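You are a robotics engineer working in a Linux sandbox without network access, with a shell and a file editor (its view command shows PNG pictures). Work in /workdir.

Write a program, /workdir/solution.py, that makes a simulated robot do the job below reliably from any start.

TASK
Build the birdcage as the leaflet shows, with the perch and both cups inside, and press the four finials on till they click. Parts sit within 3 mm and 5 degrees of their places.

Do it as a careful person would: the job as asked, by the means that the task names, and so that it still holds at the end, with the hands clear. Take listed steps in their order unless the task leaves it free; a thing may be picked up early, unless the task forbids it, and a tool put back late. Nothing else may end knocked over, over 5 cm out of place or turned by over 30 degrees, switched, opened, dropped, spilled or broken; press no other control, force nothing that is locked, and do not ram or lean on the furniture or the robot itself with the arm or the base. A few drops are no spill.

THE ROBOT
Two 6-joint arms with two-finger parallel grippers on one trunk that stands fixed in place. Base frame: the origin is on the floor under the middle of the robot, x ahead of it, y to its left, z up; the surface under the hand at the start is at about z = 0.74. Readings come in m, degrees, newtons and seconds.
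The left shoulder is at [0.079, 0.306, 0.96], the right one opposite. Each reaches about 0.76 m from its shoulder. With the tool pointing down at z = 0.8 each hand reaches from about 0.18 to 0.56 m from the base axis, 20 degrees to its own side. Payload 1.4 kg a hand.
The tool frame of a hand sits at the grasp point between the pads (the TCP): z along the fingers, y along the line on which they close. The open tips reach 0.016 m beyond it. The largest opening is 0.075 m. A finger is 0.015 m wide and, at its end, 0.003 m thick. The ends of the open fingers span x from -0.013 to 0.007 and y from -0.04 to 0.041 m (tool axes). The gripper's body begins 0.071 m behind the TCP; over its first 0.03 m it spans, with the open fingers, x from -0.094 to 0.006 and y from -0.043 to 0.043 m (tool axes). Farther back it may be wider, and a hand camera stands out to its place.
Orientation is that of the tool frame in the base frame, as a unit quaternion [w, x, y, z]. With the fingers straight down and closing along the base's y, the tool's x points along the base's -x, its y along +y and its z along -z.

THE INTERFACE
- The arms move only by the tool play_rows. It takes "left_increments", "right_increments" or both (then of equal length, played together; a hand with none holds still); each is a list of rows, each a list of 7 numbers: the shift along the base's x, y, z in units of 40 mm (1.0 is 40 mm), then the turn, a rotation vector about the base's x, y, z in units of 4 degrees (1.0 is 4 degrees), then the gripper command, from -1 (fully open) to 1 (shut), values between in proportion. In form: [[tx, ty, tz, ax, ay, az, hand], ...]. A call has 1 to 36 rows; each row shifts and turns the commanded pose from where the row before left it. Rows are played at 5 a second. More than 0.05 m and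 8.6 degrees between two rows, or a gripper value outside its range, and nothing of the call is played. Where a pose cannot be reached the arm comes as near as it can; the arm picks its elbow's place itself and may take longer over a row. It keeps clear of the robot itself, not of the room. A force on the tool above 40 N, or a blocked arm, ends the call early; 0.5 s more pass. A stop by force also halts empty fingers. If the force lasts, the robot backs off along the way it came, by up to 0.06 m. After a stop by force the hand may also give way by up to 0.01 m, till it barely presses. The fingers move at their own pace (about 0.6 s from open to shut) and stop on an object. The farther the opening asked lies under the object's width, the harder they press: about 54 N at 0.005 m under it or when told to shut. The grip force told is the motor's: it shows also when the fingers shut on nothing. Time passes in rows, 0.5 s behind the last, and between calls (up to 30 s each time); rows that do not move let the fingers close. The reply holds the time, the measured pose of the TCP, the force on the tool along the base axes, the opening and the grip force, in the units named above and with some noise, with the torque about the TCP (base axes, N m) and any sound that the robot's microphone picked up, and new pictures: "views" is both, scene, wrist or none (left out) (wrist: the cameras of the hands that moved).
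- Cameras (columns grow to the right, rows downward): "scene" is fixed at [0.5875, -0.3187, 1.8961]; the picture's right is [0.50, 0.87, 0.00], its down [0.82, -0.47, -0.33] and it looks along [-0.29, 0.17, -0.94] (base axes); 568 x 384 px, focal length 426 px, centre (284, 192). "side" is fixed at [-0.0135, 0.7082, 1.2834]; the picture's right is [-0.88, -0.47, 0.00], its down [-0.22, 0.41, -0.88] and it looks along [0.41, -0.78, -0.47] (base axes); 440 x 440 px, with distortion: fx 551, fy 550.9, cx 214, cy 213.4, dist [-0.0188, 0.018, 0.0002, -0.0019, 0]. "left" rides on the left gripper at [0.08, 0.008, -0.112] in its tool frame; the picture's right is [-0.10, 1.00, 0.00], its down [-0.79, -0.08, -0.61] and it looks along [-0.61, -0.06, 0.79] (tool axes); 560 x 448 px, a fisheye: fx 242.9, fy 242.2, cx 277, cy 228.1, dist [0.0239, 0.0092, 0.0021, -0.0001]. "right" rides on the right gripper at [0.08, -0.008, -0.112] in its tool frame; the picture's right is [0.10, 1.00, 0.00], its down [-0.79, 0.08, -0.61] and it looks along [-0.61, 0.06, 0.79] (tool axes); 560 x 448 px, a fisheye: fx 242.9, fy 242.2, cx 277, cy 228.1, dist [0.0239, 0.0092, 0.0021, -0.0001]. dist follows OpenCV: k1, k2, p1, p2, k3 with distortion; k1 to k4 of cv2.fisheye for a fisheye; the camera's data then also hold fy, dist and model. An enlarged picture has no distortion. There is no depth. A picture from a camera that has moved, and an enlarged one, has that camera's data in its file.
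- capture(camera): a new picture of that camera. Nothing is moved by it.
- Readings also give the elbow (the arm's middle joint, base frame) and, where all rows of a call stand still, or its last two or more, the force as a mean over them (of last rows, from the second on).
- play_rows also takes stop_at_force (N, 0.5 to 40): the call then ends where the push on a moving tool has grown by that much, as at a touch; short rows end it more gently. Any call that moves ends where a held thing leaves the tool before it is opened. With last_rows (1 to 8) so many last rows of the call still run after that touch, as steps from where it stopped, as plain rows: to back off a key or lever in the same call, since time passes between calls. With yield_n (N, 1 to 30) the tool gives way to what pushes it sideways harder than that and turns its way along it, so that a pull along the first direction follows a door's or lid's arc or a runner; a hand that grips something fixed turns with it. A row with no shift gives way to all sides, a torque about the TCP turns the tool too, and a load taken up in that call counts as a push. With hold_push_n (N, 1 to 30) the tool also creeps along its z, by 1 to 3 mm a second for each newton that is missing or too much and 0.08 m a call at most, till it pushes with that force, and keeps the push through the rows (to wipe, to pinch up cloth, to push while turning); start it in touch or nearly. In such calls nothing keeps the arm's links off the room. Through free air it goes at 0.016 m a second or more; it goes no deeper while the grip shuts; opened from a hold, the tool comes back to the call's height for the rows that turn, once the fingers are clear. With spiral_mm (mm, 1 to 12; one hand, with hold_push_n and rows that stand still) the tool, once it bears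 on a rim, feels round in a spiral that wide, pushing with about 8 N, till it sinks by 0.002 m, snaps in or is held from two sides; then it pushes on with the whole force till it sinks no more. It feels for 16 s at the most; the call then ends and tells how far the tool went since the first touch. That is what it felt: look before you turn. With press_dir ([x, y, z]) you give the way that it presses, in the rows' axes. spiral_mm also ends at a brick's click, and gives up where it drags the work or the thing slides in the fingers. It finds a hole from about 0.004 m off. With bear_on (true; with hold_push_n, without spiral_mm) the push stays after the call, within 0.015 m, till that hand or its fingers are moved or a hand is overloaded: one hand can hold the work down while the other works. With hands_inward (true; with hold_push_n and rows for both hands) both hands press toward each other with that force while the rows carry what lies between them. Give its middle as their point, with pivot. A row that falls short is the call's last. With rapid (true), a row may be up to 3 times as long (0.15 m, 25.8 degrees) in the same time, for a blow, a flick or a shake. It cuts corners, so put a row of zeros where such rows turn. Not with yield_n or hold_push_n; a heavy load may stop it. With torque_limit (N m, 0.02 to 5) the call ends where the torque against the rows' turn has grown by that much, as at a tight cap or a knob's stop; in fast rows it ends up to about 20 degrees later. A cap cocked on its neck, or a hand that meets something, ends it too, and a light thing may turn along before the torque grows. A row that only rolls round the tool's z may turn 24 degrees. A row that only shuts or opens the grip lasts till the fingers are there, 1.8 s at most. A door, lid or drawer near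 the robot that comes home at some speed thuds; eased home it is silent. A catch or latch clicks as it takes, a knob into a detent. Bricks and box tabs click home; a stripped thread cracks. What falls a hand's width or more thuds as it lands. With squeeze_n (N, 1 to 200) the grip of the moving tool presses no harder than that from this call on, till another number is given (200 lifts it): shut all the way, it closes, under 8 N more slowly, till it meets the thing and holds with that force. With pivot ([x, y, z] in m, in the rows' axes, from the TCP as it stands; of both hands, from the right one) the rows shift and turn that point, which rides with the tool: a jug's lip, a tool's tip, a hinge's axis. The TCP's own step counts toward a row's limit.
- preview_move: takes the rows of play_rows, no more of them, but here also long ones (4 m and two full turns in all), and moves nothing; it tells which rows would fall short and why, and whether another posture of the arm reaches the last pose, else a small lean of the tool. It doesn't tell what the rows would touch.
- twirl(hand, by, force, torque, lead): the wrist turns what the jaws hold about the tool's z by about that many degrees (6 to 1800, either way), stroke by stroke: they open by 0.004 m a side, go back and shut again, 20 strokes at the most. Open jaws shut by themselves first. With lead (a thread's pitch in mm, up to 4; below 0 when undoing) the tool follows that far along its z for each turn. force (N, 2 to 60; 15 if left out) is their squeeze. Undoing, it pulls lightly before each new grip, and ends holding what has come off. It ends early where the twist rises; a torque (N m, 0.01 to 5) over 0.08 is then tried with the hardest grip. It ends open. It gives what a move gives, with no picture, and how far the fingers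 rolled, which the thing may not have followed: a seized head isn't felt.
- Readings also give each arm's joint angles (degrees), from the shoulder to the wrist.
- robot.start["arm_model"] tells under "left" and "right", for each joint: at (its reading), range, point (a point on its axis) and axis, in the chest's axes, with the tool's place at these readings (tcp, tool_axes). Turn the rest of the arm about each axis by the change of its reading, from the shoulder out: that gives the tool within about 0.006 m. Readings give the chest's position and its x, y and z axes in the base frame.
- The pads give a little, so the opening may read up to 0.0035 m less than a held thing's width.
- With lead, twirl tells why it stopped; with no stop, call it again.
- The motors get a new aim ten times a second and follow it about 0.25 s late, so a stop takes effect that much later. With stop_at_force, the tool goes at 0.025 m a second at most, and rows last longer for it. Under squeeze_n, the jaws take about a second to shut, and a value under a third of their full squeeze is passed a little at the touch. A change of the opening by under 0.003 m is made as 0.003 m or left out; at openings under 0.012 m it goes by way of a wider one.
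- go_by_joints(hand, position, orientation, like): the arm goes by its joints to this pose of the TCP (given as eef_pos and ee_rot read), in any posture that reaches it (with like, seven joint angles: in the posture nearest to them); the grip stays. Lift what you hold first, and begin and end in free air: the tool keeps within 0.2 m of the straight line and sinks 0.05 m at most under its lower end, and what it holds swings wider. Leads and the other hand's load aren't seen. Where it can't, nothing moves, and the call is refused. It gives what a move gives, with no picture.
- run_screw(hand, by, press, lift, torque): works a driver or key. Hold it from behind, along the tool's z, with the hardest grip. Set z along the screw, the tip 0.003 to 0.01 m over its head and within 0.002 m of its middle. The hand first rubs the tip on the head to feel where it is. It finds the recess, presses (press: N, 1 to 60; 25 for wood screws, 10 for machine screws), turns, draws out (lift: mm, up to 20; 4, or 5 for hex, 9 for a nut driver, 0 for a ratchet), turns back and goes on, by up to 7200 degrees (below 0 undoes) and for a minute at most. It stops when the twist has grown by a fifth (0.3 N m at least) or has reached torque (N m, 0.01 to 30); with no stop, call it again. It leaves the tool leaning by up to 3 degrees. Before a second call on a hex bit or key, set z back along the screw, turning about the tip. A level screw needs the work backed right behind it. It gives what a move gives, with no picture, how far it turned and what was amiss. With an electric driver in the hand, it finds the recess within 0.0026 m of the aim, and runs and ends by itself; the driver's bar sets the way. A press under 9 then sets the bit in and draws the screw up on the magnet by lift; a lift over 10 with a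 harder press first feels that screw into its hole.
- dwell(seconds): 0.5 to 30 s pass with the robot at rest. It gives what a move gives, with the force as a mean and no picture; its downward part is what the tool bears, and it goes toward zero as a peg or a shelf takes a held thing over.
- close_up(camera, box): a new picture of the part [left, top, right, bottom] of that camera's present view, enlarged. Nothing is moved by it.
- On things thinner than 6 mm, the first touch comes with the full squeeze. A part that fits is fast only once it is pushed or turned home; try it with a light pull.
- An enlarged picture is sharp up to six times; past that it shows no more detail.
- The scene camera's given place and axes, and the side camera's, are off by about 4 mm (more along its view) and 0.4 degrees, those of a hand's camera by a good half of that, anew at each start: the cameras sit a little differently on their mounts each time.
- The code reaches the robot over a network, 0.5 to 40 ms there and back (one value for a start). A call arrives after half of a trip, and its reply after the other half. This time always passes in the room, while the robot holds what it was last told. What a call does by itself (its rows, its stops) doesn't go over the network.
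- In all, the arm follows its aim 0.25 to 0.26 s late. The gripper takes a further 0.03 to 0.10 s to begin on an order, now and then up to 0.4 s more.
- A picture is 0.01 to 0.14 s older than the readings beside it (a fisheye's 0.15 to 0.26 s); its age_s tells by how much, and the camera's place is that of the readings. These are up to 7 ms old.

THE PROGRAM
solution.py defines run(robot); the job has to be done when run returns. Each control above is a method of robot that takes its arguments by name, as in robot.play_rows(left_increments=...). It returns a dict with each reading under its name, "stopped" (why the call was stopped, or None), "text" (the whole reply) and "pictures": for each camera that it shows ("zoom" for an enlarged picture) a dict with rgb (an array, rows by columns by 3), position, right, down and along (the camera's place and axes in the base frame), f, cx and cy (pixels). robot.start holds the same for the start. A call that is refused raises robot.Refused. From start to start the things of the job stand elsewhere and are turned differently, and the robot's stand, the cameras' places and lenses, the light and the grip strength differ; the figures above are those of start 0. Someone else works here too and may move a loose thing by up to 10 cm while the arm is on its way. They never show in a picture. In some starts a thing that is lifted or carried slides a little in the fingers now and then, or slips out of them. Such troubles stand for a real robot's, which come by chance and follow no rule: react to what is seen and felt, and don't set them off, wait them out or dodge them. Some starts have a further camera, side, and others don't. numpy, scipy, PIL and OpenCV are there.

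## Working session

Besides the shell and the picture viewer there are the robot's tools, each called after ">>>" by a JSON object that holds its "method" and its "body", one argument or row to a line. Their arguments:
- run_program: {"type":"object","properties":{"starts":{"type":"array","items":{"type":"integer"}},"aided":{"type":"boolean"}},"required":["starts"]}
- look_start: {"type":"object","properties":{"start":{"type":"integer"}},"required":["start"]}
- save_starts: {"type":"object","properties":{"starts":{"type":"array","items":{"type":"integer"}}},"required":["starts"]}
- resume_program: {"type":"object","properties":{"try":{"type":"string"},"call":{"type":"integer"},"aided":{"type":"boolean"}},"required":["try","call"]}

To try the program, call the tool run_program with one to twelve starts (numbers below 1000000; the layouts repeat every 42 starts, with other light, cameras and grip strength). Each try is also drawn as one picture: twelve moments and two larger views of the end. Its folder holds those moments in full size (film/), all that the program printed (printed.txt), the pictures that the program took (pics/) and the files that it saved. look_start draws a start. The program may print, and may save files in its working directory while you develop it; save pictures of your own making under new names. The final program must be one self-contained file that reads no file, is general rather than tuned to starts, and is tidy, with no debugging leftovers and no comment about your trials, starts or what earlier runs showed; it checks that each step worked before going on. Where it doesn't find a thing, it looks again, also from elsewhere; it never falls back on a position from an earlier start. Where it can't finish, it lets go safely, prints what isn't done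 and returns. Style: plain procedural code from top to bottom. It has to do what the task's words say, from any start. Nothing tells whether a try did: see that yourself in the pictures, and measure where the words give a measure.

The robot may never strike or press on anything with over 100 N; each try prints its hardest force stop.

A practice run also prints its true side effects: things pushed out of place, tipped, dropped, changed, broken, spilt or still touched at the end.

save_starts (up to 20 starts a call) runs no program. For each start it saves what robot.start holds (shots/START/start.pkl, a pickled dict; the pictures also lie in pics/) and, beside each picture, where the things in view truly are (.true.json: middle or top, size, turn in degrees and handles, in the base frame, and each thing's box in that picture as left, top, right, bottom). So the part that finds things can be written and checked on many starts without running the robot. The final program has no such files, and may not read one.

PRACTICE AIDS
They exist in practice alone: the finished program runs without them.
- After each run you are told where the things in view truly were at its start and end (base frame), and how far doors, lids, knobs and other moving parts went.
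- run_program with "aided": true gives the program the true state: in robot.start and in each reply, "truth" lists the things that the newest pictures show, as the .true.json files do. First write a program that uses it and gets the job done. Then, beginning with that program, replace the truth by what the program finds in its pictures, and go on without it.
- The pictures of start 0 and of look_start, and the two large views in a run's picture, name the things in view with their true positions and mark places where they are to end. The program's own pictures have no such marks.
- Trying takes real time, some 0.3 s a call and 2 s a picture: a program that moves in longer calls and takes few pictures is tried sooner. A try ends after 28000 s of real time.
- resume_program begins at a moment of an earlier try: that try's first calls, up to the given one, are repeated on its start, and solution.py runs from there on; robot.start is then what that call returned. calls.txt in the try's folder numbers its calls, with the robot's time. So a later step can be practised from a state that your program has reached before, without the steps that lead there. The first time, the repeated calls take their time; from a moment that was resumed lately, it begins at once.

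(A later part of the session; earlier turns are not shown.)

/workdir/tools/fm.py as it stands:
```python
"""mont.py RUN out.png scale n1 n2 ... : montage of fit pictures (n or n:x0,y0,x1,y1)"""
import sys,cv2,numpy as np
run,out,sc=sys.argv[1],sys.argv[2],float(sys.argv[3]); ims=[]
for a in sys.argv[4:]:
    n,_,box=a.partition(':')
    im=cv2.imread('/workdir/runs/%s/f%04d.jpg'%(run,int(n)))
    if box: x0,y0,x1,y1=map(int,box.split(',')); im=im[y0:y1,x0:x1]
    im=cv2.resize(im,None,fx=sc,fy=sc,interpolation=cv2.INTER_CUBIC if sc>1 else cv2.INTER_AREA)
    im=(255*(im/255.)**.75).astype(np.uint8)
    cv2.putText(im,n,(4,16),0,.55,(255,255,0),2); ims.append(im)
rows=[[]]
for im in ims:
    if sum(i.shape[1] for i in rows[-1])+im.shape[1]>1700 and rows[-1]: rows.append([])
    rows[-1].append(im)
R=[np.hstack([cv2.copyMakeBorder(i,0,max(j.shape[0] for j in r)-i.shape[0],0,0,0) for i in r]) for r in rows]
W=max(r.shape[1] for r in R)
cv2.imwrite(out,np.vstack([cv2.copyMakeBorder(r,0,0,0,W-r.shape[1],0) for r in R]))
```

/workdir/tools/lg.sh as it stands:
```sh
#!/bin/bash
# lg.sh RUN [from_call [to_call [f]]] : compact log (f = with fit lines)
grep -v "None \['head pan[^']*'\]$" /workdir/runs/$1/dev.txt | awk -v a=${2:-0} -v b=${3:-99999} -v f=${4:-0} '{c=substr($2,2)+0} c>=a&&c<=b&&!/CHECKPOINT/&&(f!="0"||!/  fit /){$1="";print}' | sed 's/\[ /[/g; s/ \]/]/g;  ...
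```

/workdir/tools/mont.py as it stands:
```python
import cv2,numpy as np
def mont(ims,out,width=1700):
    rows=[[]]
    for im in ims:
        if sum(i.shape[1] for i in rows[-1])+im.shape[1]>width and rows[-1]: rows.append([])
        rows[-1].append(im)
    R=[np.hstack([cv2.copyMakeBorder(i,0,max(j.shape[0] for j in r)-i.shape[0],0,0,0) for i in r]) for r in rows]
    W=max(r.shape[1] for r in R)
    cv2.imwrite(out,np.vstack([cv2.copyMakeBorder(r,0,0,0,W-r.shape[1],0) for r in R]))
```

```bash
cd /workdir; for r in runs/02[3-6]*; do tools/lg.sh ${r#runs/} 0 9999 | awk '/TAKE/{c=($0~/cup/)} c&&/TOUCH/{t=$3" "$4" "$5" F"$NF} c&&/LETGO/&&t{print t, "|", $5,$6,$7,"F"$NF; t=""}' | tr '\n' ';'; echo; done; python3 tools/fm.py 026_start116 my/t.png 0.74 211 215 219 223
```

```text
[-4.8 -5.1 -1.5] F9.6] | [.1 -.9 -.6] F14.3];[-5.4 -5.6 -1.3] F11.4] | [-.6 .4 1.2] F11.2];
[5.1 .4 -1.7] F7.9] | [.4 -.3 .8] F12.1];[3.6 -4.2 .8] F10.7] | [-1.4 .5 -.3] F8.3];
[5.1 1.9 -1.3] F7.2] | [-0 -.3 .2] F11.2];[3.2 5.3 -1.7] F7.8] | [-.4 .4 2.4] F11.3];
[3.9 5 -.6] F10.6] | [.2 0 .5] F8.6];[-6.1 .5 -1.4] F8.6] | [.3 .7 1.1] F9.7];

[-5.3 -4.2 -2.9] F12.8] | [-.1 1.1 2.7] F11.1];[4.9 -3.1 -1.4] F9.6] | [.5 -.1 2.8] F11.7];
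[-6.7 -.8 -2.4] F11.2] | [-.1 .7 2] F8.1];[-6.1 -2.4 .6] F19.7] | [.1 .1 2.7] F15.8];
[6.9 .6 -.4] F9.8] | [-.3 -.3 1] F10.9];[5.9 1.1 1.9] F12] | [-.5 .8 2.9] F13.2];
[2.9 6.1 -1.5] F9.5] | [.7 -.3 2.6] F10.3];[-6.8 2.1 -1.1] F7.4] | [-.1 .6 3.6] F9.4];
[-6.6 -0 -2.1] F9.8] | [.3 -1 2.2] F15.3];[-5.3 1.2 -2.7] F10.4] | [0 -.5 1.1] F11.7];
[6.8 .9 1.2] F8.3] | [-.1 0 .7] F10.6];[4.2 -5.6 -1] F10.9] | [.9 -.1 2] F9.2];
[-7.2 -3.9 -.8] F10.2] | [-1.8 .9 .9] F9.3];[5.7 1.9 -.1] F10.7] | [-.3 -.2 3.8] F8.9];
```

View /workdir/my/t.png

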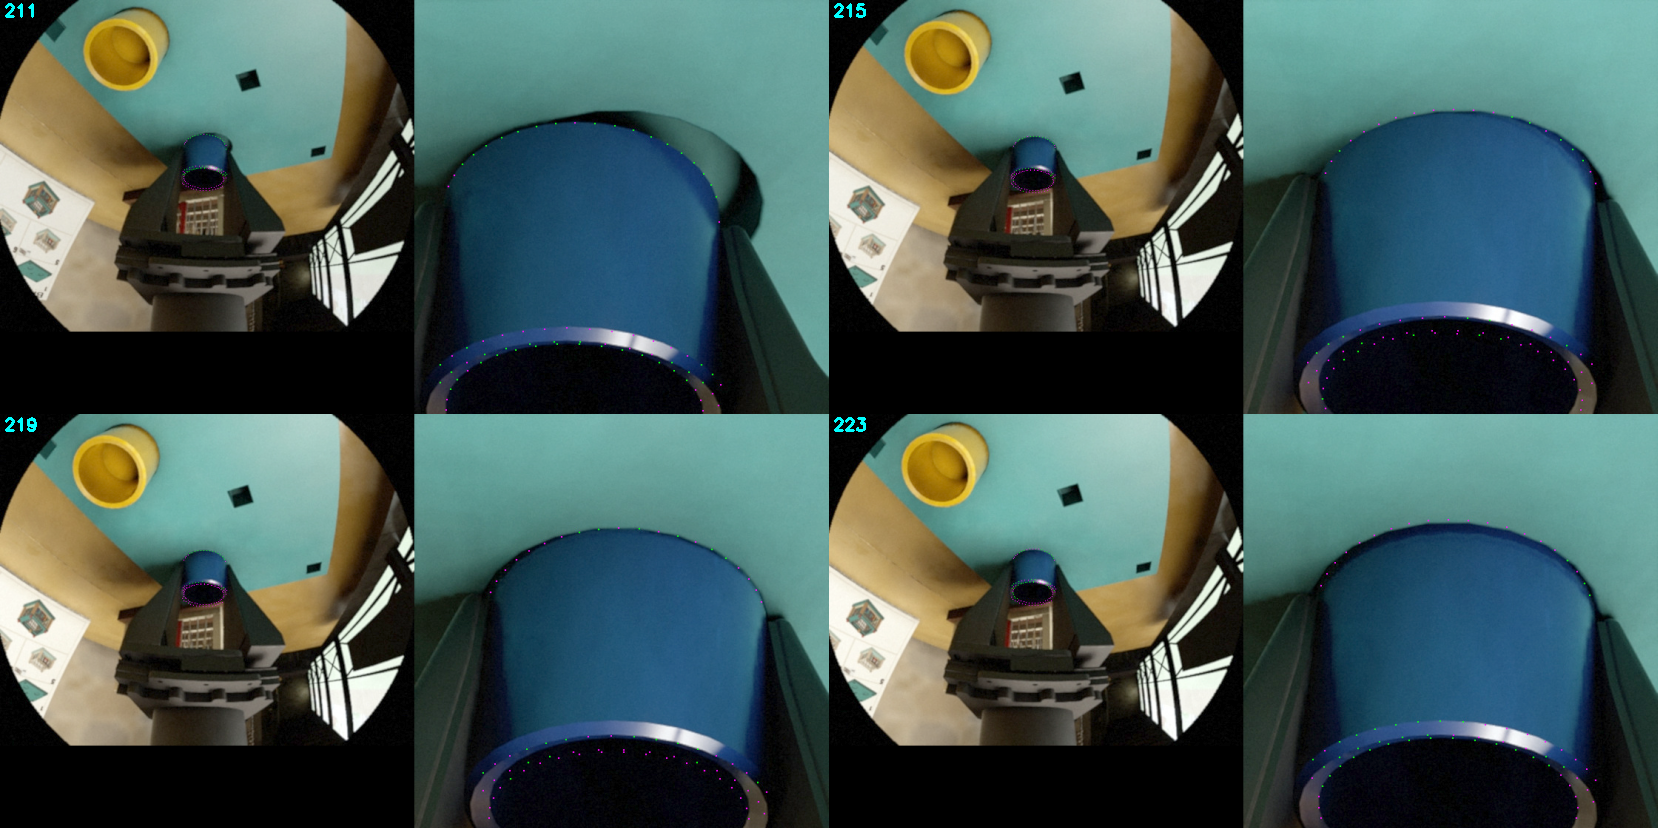

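```bash
cd /workdir && wc -l src/* && grep -n "SUNK\|near_enough" src/*
```

```text
    84 src/10_geometry.py
    14 src/15_colours.py
    79 src/20_shapes.py
   192 src/25_parts.py
   128 src/30_arms.py
   250 src/40_vision.py
   193 src/50_motion.py
   116 src/55_looking.py
   216 src/60_survey.py
   273 src/70_planning.py
   209 src/75_handling.py
   239 src/80_fitting.py
   120 src/90_job.py
  2113 total
src/80_fitting.py:3:SUNK = 4.2 * MM     # a point this far under the rim has entered its mouth
src/80_fitting.py:107:        if height_over(hand, pose, point) < -SUNK and norm(off) < 7 * MM and not short:
src/80_fitting.py:122:        if not watched and height_over(hand, pose, point) < -SUNK:
src/80_fitting.py:132:    near_enough = (6 if name in PANELS else 4.5 if name in CUPS else 3) * MM
src/80_fitting.py:141:        if name != 'roof' and height_over(hand, seat) < near_enough:
src/80_fitting.py:144:        if height_over(hand, seat) < near_enough:
```

```bash
cd /workdir && cat src/80_fitting*
```

```text
# ---------------------------------------------------------------- fitting parts into the cage

SUNK = 4.2 * MM     # a point this far under the rim has entered its mouth


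def nearest_post(point):
    return min(POSTS, key=lambda post: norm(PLACED[post][:3, 3] - point))


def entries_of(name, seat, sense=1):
    """How a part enters its seat: its pose on the floor at each mouth, its point that leads, the parts it meets.

    A part with several mouths to find is held at a slant, in either sense, so that it finds them one by one."""
    depth = grip_of(name)['depth']
    if name in PANELS:
        half = shape_of(name)['blocks'][0, 1, 0]
        corners, slant, inset = np.array([half * X, -half * X]), 0.009 / (2 * half) * Y, 0.8 * MM
    elif name == 'roof':
        corners, slant, inset = np.c_[sorted(CORNERS), np.zeros(4)] * MM, 2 * DEG * X - 2.9 * DEG * Y, 0
    else:
        lead = -depth * Z * (name in ['perch', *POSTS])
        return [(shift(depth * Z) @ seat, lead, [nearest_post(seat[:3, 3]), 'roof'] if name in FINIALS else [])]
    return [(seat @ shift(depth * Z + corner - inset * unit(corner)) @ turn(sense * slant) @ shift(-corner), corner,
             [nearest_post(apply(seat, corner))]) for corner in sense * corners]


def height_over(hand, pose, point=(0, 0, 0)):
    """How far a point of the load is above where it would be at this pose on the floor."""
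    return apply(load_pose(hand), point)[2] - apply(THINGS['floor'] @ pose, point)[2]


def see_cage(robot, eyes, point=None):
    """Find the cage with these hands' cameras, with close-ups of a point on it; gives the pictures."""
    cams = []
    for eye in eyes:
        views = [snapshot(robot, eye)]
        if point is not None:
            around = apply(THINGS['floor'], point) + 0.012 * np.vstack([np.eye(3), -np.eye(3)])
            views.append(enlarged(robot, eye, views[0], around))
        if cams:
            locate(eye, views, cage(), 0, 0.45)
        elif not locate(eye, views, cage(), 1.0, 0.33):
            lose('floor')
        cams += views
    return cams


def move_load(hand, way):
    """Correct where the load is taken to be."""
    arm = ARMS[hand]
    arm['gripped'] = inv(true_tool(hand)) @ shift(way) @ load_pose(hand)
    arm['load'] = (arm['load'][0], arm['gripped'])


def feel_length(robot, hand, pose, point):
    """The load stands on the rim of its mouth: that tells how far it really reaches out of the fingers."""
    arm = ARMS[hand]
    see_cage(robot, [hand])
    if abs(height_over(hand, pose, point)) > 5 * MM:
        arm['load'] = (arm['load'][0], inv(arm['plan']['grasp']))
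    if height_over(hand, pose, point) < -6 * MM:
        raise Trouble(f'the {arm["load"][0]} does not touch where it should')
    move_load(hand, -height_over(hand, pose, point) * Z)


def touch_rim(robot, hand, pose, point):
    """Lower the load a little beside its mouth till it touches."""
    beside = RNG.choice((-6.5, 6.5)) * MM * true_tool(hand)[:3, 1] * [1, 1, 0]
    line(robot, hand, shift(beside + 0.022 * Z) @ THINGS['floor'] @ pose @ inv(ARMS[hand]['load'][1]), 0.008)
    press_down(robot, hand, 0.03 + 7 * give(hand), 7)
    feel_length(robot, hand, pose, point)


def miss(robot, hand, eyes, pose, point, met):
    """Look how far sideways the load's leading point is off its mouth."""
    cams = see_cage(robot, eyes, apply(pose, point))
    mouth, felt = apply(THINGS['floor'] @ pose, point), height_over(hand, pose, point)
    see_load(hand, cams, 2.0 * (eyes != [hand]))
    if eyes == [hand]:      # its own eye tells the direction of the point, and the touch has told its height
        view = cams[0]['T'][:3, 3] - apply(load_pose(hand), point)
        move_load(hand, view / view[2] * (felt - height_over(hand, pose, point)))
    if met:
        screens = bodies_of(name for name in cage() if name not in met) + load_bodies(hand)
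        found = fit(cams, bodies_of(met), freedom(THINGS[met[0]], (0.4, 0.4, 0.3), (0.5, 0.5, 1)), screens)
        mouth = apply(found['move'], mouth) if found['share'] > 0.35 else mouth
    return (apply(load_pose(hand), point) - mouth) * [1, 1, 0]


def peck(robot, hand, pose, point, sideways, up, down):
    """Lift the load, move it sideways, turn it about its point to match the pose, and lower it again."""
    T = commanded(hand) @ ARMS[hand]['load'][1]
    T = shift(sideways) @ about(apply(T, point), rotation_of(THINGS['floor'] @ pose @ inv(T))) @ commanded(hand)
    heights = np.r_[up, np.linspace(up, up - down, int(down / 0.0017) + 2)]
    play(robot, hand, posture(hand, np.array([shift(h * Z) @ T for h in heights])))


def feel_in(robot, hand, eyes, pose, point, met):
    """Try again and again, looking at each miss, till the load's point sinks into its mouth.

    Later tries stray on purpose, along the line on which the eyes are least to be trusted."""
    arm, name, watched, stray = ARMS[hand], ARMS[hand]['load'][0], eyes != [hand], np.zeros(3)
    across = unit(true_tool(hand)[:3, 1] * [1, 1, 0])
    unsure, outward = across if watched else np.cross(across, Z), (THINGS['floor'] @ pose)[:3, :3] @ unit(point)
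    for attempt, amount in enumerate((0, 0, 0, 1, -1, 2, -2, 0, 3, -3, 1.5, -1.5, 0.5)):
        off = miss(robot, hand, eyes, pose, point, met)
        short = name in PANELS and off @ outward < -3 * MM
        if height_over(hand, pose, point) < -SUNK and norm(off) < 7 * MM and not short:
            return
        if height_over(hand, pose, point) < -0.015:
            break
        up = max(0.0025 - height_over(hand, pose, point), 0.003) + max(arm['force'][2], 0) * give(hand)
        borne = attempt or arm['force'][2] > 5
        if borne and watched:       # a push on one corner bends the wrist aside, so measure with it lifted off
            peck(robot, hand, pose, point, np.zeros(3), up + 0.002, 0.002)
            off, borne = miss(robot, hand, eyes, pose, point, met), False
        before, stray = stray, (amount * unsure + RNG.normal(size=3) * [1, 1, 0] * 0.04 * attempt) * MM
        if borne:
            peck(robot, hand, pose, point, stray - before - 0.9 * (off - before), up, 0.007)
        else:
            peck(robot, hand, pose, point, stray - off, 0, np.clip(height_over(hand, pose, point) + 0.002, 0, 0.008))
        press_down(robot, hand, height_over(hand, pose, point) + 0.007, 7)
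        if not watched and height_over(hand, pose, point) < -SUNK:
            return
        if not watched and height_over(hand, pose, point) > 2.5 * MM and arm['force'][2] > 7:
            feel_length(robot, hand, pose, point)
    raise Trouble(f'the {name} does not go in')


def slide_home(robot, hand, eye, seat):
    """Lower a part that has entered till it sits; where it sticks, ease it and line it up anew."""
    arm, name = ARMS[hand], ARMS[hand]['load'][0]
    near_enough = (6 if name in PANELS else 4.5 if name in CUPS else 3) * MM
    for _ in range(4):
        height = height_over(hand, seat)
        if name in PANELS + ['roof']:
            level = shift((height + commanded(hand)[2, 3] - true_tool(hand)[2, 3]) * Z) @ THINGS['floor'] @ seat
            nudge(robot, hand, level @ inv(commanded(hand) @ arm['load'][1]))
        if height > 0.02:
            nudge(robot, hand, shift((0.006 - height) * Z), 0.008, stop_at_force=14)
        press_down(robot, hand, height_over(hand, seat) + 0.004 + 8 * give(hand), 8)
        if name != 'roof' and height_over(hand, seat) < near_enough:
            return
        sideways = -miss(robot, hand, [eye], seat, np.zeros(3), [])
        if height_over(hand, seat) < near_enough:
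            return
        unload(robot, hand)
        peck(robot, hand, seat, np.zeros(3), sideways * min(1, 1.5 * MM / (norm(sideways) + 1e-9)), 0.003, 0.002)
    raise Trouble(f'the {name} does not go home')


def press_till_click(robot, hand, seat):
    """Press a finial straight down on its pin, harder and harder, till its catch is heard."""
    arm, lowest = ARMS[hand], true_tool(hand)[2, 3] - height_over(hand, seat) - 0.002
    press_down(robot, hand, true_tool(hand)[2, 3] - lowest, 4)
    start, height, clicked = commanded(hand), true_tool(hand)[2, 3], False
    for push in range(4, 60, 4):
        if clicked or arm['force'][2] > 33 or true_tool(hand)[2, 3] < lowest - 8 * give(hand):
            break
        clicked = 'snap' in arm['heard']
        sunk = posture(hand, shift((true_tool(hand)[2, 3] - height) * Z) @ start)
        if play(robot, hand, [sunk - push * levers(hand) / STIFFNESS] * 2):
            break
    play(robot, hand, [posture(hand, shift((true_tool(hand)[2, 3] - height) * Z) @ start)] * 2)
    if 'snap' not in arm['heard']:
        raise Trouble(f'the {arm["load"][0]} does not click')


def watch(robot, hand, seat):
    """Have the free hand look at the top of the cage from the side, best face on to a seat; false if it cannot."""
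    eye, (name, held), goal = other(hand), ARMS[hand]['load'], THINGS['floor'] @ seat
    middle = apply(THINGS['floor'], (0, 0, 0.15))
    options = viewpoints(eye, (middle + goal[:3, 3] * [1, 1, 0] + middle * [0, 0, 1]) / 2, (0.17, 0.21, 0.25, 0.3),
                         0.04, (30, 45, 60, 75))
    lowered = arm_bodies(hand, posture(hand, goal @ inv(held)))
    options = options[room_for(eye, options, WIDEST, lowered) > 0.04] if len(options) else options
    if not len(options):
        return False
    places = (true_tool(eye, options) @ ARMS[eye]['mount'])[:, :3, 3]
    mouths = np.array([apply(THINGS['floor'] @ pose, point) for pose, point, _ in entries_of(name, seat)])
    screens = lowered + [PLATFORM] + bodies_of(thing for thing in THINGS if thing not in cage())
    view = unit(places - mouths.mean(0))
    score = np.minimum(leeway(options), 0.4) - 2 * norm(places - middle) - 0.15 * np.abs(options[:, 5])
    score -= np.abs(view[:, 2] - 0.45) + [hidden(lens, mouths, screens).mean() for lens in places]
    score += (name in PANELS) * np.minimum(np.abs(view @ goal[:3, 1]), 0.75)
    travel(robot, eye, options[np.argmax(score + RNG.normal(size=len(score)) * 0.02)])
    return True


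def check_seat(robot, eye, name):
    """Look whether a part that was let go is in its seat; if not, it counts as loose again."""
    cams = see_cage(robot, [eye])
    screens = bodies_of(part for part in cage() if part != name)
    middle = corners_of(bodies_of([name])).mean(0)
    near = fit(cams, bodies_of([name]), freedom(shift(middle), (1, 1, 1.5), (0.7, 0.7, 1)), screens)
    if near['count'] < 25 or near['share'] > 0.5:
        return
    wide = freedom(shift(middle), (2, 2, 4), (7, 7, 3))
    far = max((fit(cams, bodies_of([name]), wide, screens) for _ in range(3)), key=lambda found: found['share'])
    way = np.maximum(apply(far['move'], middle) - middle, [-1, -1, 0])      # it cannot have sunk
    off = norm(way) > 6 * MM or norm(rotation_of(far['move'])) > 5 * DEG
    if off and far['share'] > max(near['share'] + 0.2, 0.5) or near['share'] < 0.25 and (off or far['share'] < 0.35):
        del PLACED[name]
        FALLEN.add(name)
        THINGS[name] = far['move'] @ THINGS[name]
        if far['share'] <= 0.5:
            del THINGS[name]
        raise Trouble(f'the {name} does not sit right')


def fit_load(robot, hand, seat):
    """Bring the load to its seat, which is given on the floor, and fit it there.

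    A hand sees a panel edge on, and the roof hides the cage from it, so for these the other hand watches."""
    arm, name, eyes = ARMS[hand], ARMS[hand]['load'][0], [hand]
    travel(robot, hand, posture(hand, shift(approach_of(name) * Z) @ THINGS['floor'] @ seat @ inv(arm['load'][1])))
    if name in PANELS + ['roof'] and watch(robot, hand, seat):
        eyes = [other(hand)] + [hand] * (name in PANELS)
    if hand not in eyes:
        see_load(hand, [snapshot(robot, hand)])
    see_load(hand, see_cage(robot, eyes), 3.5 * (eyes != [hand]))
    above = shift((0.027 if name in PANELS else 0.007) * Z) @ THINGS['floor']
    entries = max((entries_of(name, seat, sense) for sense in (1, -1)),
                  key=lambda entries: leeway(posture(hand, above @ entries[0][0] @ inv(arm['load'][1]))))
    if eyes == [hand]:
        touch_rim(robot, hand, *entries[0][:2])
    else:
        line(robot, hand, above @ entries[0][0] @ inv(arm['load'][1]), 0.008)
    arm['heard'] = ''
    for entry in entries:
        feel_in(robot, hand, eyes, *entry)
    if name in FINIALS:
        press_till_click(robot, hand, seat)
    else:
        slide_home(robot, hand, eyes[0], seat)
    let_go(robot, hand, THINGS['floor'] @ seat)
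    PLACED[name] = seat
    check_seat(robot, eyes[0], name)
```

```bash
cd /workdir && cat src/25_parts.py
```

```text
# ---------------------------------------------------------------- the kit (in mm)

CORNERS = [(-90, -65), (90, -65), (90, 65), (-90, 65)]    # of the floor, whose +y is the perch's side
PERCH_HOLE = (0, 18)
RECESSES = {'seed cup': (-50, -28), 'water cup': (50, -28)}
FLOOR_TOP, RECESS_DEPTH, POST_HEIGHT, PANEL_HEIGHT, ROOF_PLATE = 24, 8, 130, 128, 8


def floor_shape():
    part = shape()
    box(part, (-106, -81, 0), (106, 81, FLOOR_TOP), 'teal')
    for x, y in CORNERS:
        square_hole(part, x, y, FLOOR_TOP, 15, 'teal')
    square_hole(part, *PERCH_HOLE, FLOOR_TOP, 13, 'teal')
    for x, y in RECESSES.values():
        circle(part, (x, y, FLOOR_TOP), 18.5, (0, 1), (-1, 0), 'teal', 40)
    return finish(part, ((-106, -81, 0), (106, 81, FLOOR_TOP)))


def post_shape():
    """From its shoulder up; the grooves face +x and +y."""
    part, g, top = shape(), 4.5, POST_HEIGHT
    rim = [(-10, -10), (10, -10), (10, -g), (5, -g), (5, g), (10, g), (10, 10), (g, 10), (g, 5), (-g, 5),
           (-g, 10), (-10, 10)]
    outline(part, rim, top, Z, 'wood', 1.5)
    for i in (0, 1, 5, 6, 10, 11):
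        a, b = (np.array([*rim[(i + k) % 12], 0.0]) for k in (0, 1))
        edge(part, a, b, -Z, unit(np.cross(b - a, Z)), 'tenon', 0.7)
    for i in (0, 1, 2, 5, 6, 7, 10, 11):
        a, b, c = (np.array([*rim[(i + k) % 12], 0.0]) for k in (-1, 0, 1))
        edge(part, b, b + top * Z, unit(np.cross(b - a, Z)), unit(np.cross(c - b, Z)), 'wood', 4)
    for low, high in (((-10, -10), (5, 5)), ((-10, -10), (10, -g)), ((-10, -10), (-g, 10)), ((g, g), (10, 10))):
        box(part, (*low, 0), (*high, top))
    box(part, (-7, -7, -14.2), (7, 7, 0), 'tenon', 1.5, ('+z', '-z'))      # down to its chamfer
    outline(part, [(-7, -7), (7, -7), (7, 7), (-7, 7)], -14.2, -Z, 'tenon', 0.5)
    turned(part, (0, 0, top), [(4, 0), (4, 17.5), (2.4, 20)], 'wood')
    circle(part, (0, 0, top + 20), 2.4, (0, 1), (0.8, 0.6), 'wood', 8)
    return finish(part, ((-10, -10, 0), (10, 10, top)), ((-7, -7, -16), (7, 7, 0)), ((-4, -4, top), (4, 4, top + 20)))


def panel_shape(width):
    part, h, top = shape(), width / 2, PANEL_HEIGHT
    box(part, (-h, -4, top - 14), (h, 4, top), 'cream', 4, ('-x', '+x'))
    box(part, (-h, -4, 0), (h, 4, 22), 'cream', 4, ('-x', '+x'))
    for k in (-1, 1):
        box(part, (min(k * h, k * (h - 10)), -4, 0), (max(k * h, k * (h - 10)), 4, top), 'cream', 4, ('-z', '+z'))
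        edge(part, (k * h, -4, top), (k * h, 4, top), k * X, Z, 'cream', 2)
        edge(part, (k * h, -4, 0), (k * h, 4, 0), k * X, -Z, 'cream', 2)
    return finish(part, ((-h, -4, 0), (h, 4, top)))


def perch_shape():
    """From its shoulder up; the bar runs along x."""
    part = shape()
    box(part, (-6, -6, -15), (6, 6, 0), 'wood', 1.5, ('+z',))
    box(part, (-8, -8, 0), (8, 8, 7), 'wood', 2)
    turned(part, (0, 0, 0), [(6, 7), (6, 59.5)], 'wood', Z, 3)
    turned(part, (0, 0, 59.5), [(6.5, -58), (6.5, 58)], 'wood', X, 4)
    for k in (-1, 1):
        circle(part, (58 * k, 0, 59.5), 6.5, (0, k), (1, 0), 'wood', 16, X)
    return finish(part, ((-7, -7, -15), (7, 7, 53)), ((-58, -6, 53), (58, 6, 66)))


def cup_shape(colour):
    part = shape()
    turned(part, (0, 0, 0), [(18, 1.5), (18, 31)], colour, step=3)
    circle(part, (0, 0, 1.5), 18, (0, -1), (1, 0), colour, 48)
    circle(part, (0, 0, 31), 18, (0.7, 0.7), (1, 0), colour, 48)
    circle(part, (0, 0, 32), 17, (-0.45, 0.89), (0.7, 0.7), colour, 40)
    circle(part, (0, 0, 31), 15, (-0.45, 0.89), (-1, 0), colour, 40)
    return finish(part, ((-16, -16, 0), (16, 16, 32)))


def roof_shape():
    part = shape()
    box(part, (-103, -78, 0), (103, 78, ROOF_PLATE), 'teal')
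    for x, y in CORNERS:
        circle(part, (x, y, ROOF_PLATE), 4.5, (0, 1), (-1, 0), 'teal', 16)
    turned(part, (0, 0, 0), [(13, 62), (13, 76), (8, 81)], 'wood')
    circle(part, (0, 0, 81), 8, (0, 1), (0.7, 0.7), 'wood', 16)
    solid(part, [(x, y, z) for x in (-68, 68) for y, z in ((-54, 8), (54, 8), (-7, 52), (7, 52))])
    return finish(part, ((-103, -78, 0), (103, 78, ROOF_PLATE)), ((-68, -50, 8), (68, 50, 26)),
                  ((-68, -30, 26), (68, 30, 44)), ((-68, -7, 44), (68, 7, 52)), ((-11, -11, 52), (11, 11, 81)))


def finial_shape():
    part = shape()
    turned(part, (0, 0, 0), [(9, 0), (9, 15), (6.3, 21.3), (1.9, 25)], 'red', step=0.8)
    circle(part, (0, 0, 0), 9, (0, -1), (1, 0), 'red', 40)
    circle(part, (0, 0, 15), 9, (0.92, 0.39), (1, 0), 'red', 40)
    circle(part, (0, 0, 21.3), 6.3, (0.64, 0.77), (0.92, 0.39), 'red', 24)
    circle(part, (0, 0, 25), 1.9, (0, 1), (0.7, 0.7), 'red', 6)
    return finish(part, ((-8, -8, 0), (8, 8, 23)))


def rack_shape():
    """The panels' rack with the posts' holder and the perch's stand, from under the first panel."""
    part = shape()
    blocks = [((-96, -15, 0), (96, 153, 18.5)), ((-36, 180, 0), (56, 268, 22)), ((-127, 192, 0), (-83, 236, 22))]
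    for low, high in blocks:
        box(part, low, high, 'brown', 5)
    return finish(part, *blocks)


def leaflet_shape():
    """The leaning card, from the middle of its foot."""
    part, face = shape(), unit(np.array([-271, 0, 140.0]))
    solid(part, [(x, y, z) for x, z in ((0, 0), (140, 271), (142, 0)) for y in (-212, 212)])
    edge(part, (0, -212, 0), (0, 212, 0), face, -Z, 'cream', 8)
    for k in (-1, 1):
        edge(part, (0, 212 * k, 0), (140, 212 * k, 271), face, k * Y, 'cream', 8)
    return finish(part, *[((z * 0.48 - 4, -218, z), (220, 218, z + 30)) for z in range(0, 290, 30)])


def finger_shape(half):
    """Both fingers in the tool's frame at this half opening."""
    part = shape()
    front = [(6.37, 2.6, 14.58), (6.37, 5.28, 0), (6.37, 7.43, -12), (6.37, 13.74, -27), (6.37, 23.3, -50)]
    back = [(-4.51, 0, 14.58), (-17.54, 0, 0), (-27.98, 0, -17), (-38.29, 0, -33), (-80, 0, -50)]
    for side in (1, -1):
        a, b = ([(x, side * (half + y), z) for x, y, z in rim] for rim in (front, back))
        solid(part, a + b + [(x, side * half, z) for x, _, z in a])
        for k in range(4):
            edge(part, a[k], a[k + 1], X, side * Y, 'black', 1.5)
        for k in range(3):
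            edge(part, b[k], b[k + 1], -side * Y, unit(Z - X), 'black', 1.5)
        edge(part, b[0], (6.37, side * half, 14.58), -side * Y, Z, 'black', 1.5)
        edge(part, a[0], (6.37, side * half, 14.58), X, Z, 'black', 1.5)
    return finish(part)


SHAPES = {'floor': floor_shape(), 'rack': rack_shape(), 'roof': roof_shape(), 'perch': perch_shape(),
          'post': post_shape(), 'finial': finial_shape(), 'seed cup': cup_shape('yellow'),
          'water cup': cup_shape('blue'), 'door panel': panel_shape(169), 'long panel': panel_shape(169),
          'short panel': panel_shape(119), 'leaflet': leaflet_shape()}
IN_RACK = {'door panel': place(0, 0, 0.006), 'long panel': place(0, 0.046, 0.006),
           'short panel 1': place(0, 0.092, 0.006), 'short panel 2': place(0, 0.138, 0.006),
           'post 1': place(-0.018, 0.198, 0.022, -90 * DEG), 'post 2': place(-0.018, 0.25, 0.022, -90 * DEG),
           'post 3': place(0.038, 0.198, 0.022, -90 * DEG), 'post 4': place(0.038, 0.25, 0.022, -90 * DEG),
           'perch': place(-0.105, 0.214, 0.022, 90 * DEG)}

CUPS = list(RECESSES)
POSTS = [f'post {k}' for k in (1, 2, 3, 4)]
PANELS = ['long panel', 'short panel 1', 'short panel 2', 'door panel']
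FINIALS = [f'finial {k}' for k in (1, 2, 3, 4)]
ROUND = range(0, 360, 15)


def seats(spots, z, yaws):
    return np.array([[place(x * MM, y * MM, z * MM, yaw * DEG) for yaw in yaws] for x, y in spots])


# Where each kind of part belongs on the floor, as the leaflet shows it: per seat, the ways it may be turned.
ROOF_LEVEL = FLOOR_TOP + POST_HEIGHT
SEATS = {**{name: seats([spot], FLOOR_TOP - RECESS_DEPTH, ROUND) for name, spot in RECESSES.items()},
         'perch': seats([PERCH_HOLE], FLOOR_TOP, (0, 180)),
         'post': np.vstack([seats([corner], FLOOR_TOP, [90 * k]) for k, corner in enumerate(CORNERS)]),
         'long panel': seats([(0, 65)], FLOOR_TOP, (0, 180)), 'door panel': seats([(0, -65)], FLOOR_TOP, (0, 180)),
         'short panel': seats([(-90, 0), (90, 0)], FLOOR_TOP, (90, 270)),
         'roof': seats([(0, 0)], ROOF_LEVEL, (0, 180)), 'finial': seats(CORNERS, ROOF_LEVEL + ROOF_PLATE, ROUND)}

# Per kind: the gripped point, the yaws to grip it from, where the pads meet it, its width there, the opening
# to come with, how high to lift it, how far it slides into its seat (mm and degrees), and the squeeze (N).
GRIPS = {'floor': ((0, -28, 20.5), (90, 270), (1, 0, 11), 63, 75, 30, 0, 200),
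         'cup': ((0, 0, 20), ROUND, (-2, 0, 6), 36, 56, 30, RECESS_DEPTH, 30),
         'perch': ((0, 0, 59), (0, 180), (-5, 0, -4), 13, 34, 35, 15, 200),
         'post': ((0, 0, 108), (0, 90, 180, 270), (-4, 0, 0), 20, 38, 35, 16, 200),
         'panel': ((0, 0, 121), (0, 180), (-7, 0, -6), 8, 28, 40, POST_HEIGHT, 200),
         'roof': ((0, 0, 69), ROUND, (-3, 0, 4), 26, 50, 30, 20, 200),
         'finial': ((0, 0, 9), ROUND, (1, 0, 11), 18, 32, 30, 12, 200)}


def kind_of(name):
    return name.rstrip(' 1234')


def shape_of(name):
    return SHAPES[kind_of(name)]


def grip_of(name):
    point, yaws, pad, width, opening, lift, depth, squeeze = GRIPS[kind_of(name).split()[-1]]
    return {'point': np.array(point) * MM, 'yaws': np.array(yaws) * DEG, 'pad': np.array(pad) * MM, 'width': width * MM,
            'opening': opening * MM, 'lift': lift * MM, 'depth': depth * MM, 'squeeze': squeeze}


def lying(name):
    """A round part on its side, with its top toward x."""
    grip = grip_of(name)
    return shift(grip['width'] / 2 * Z) @ turn(90 * DEG * Y) @ shift(-grip['point'])
```

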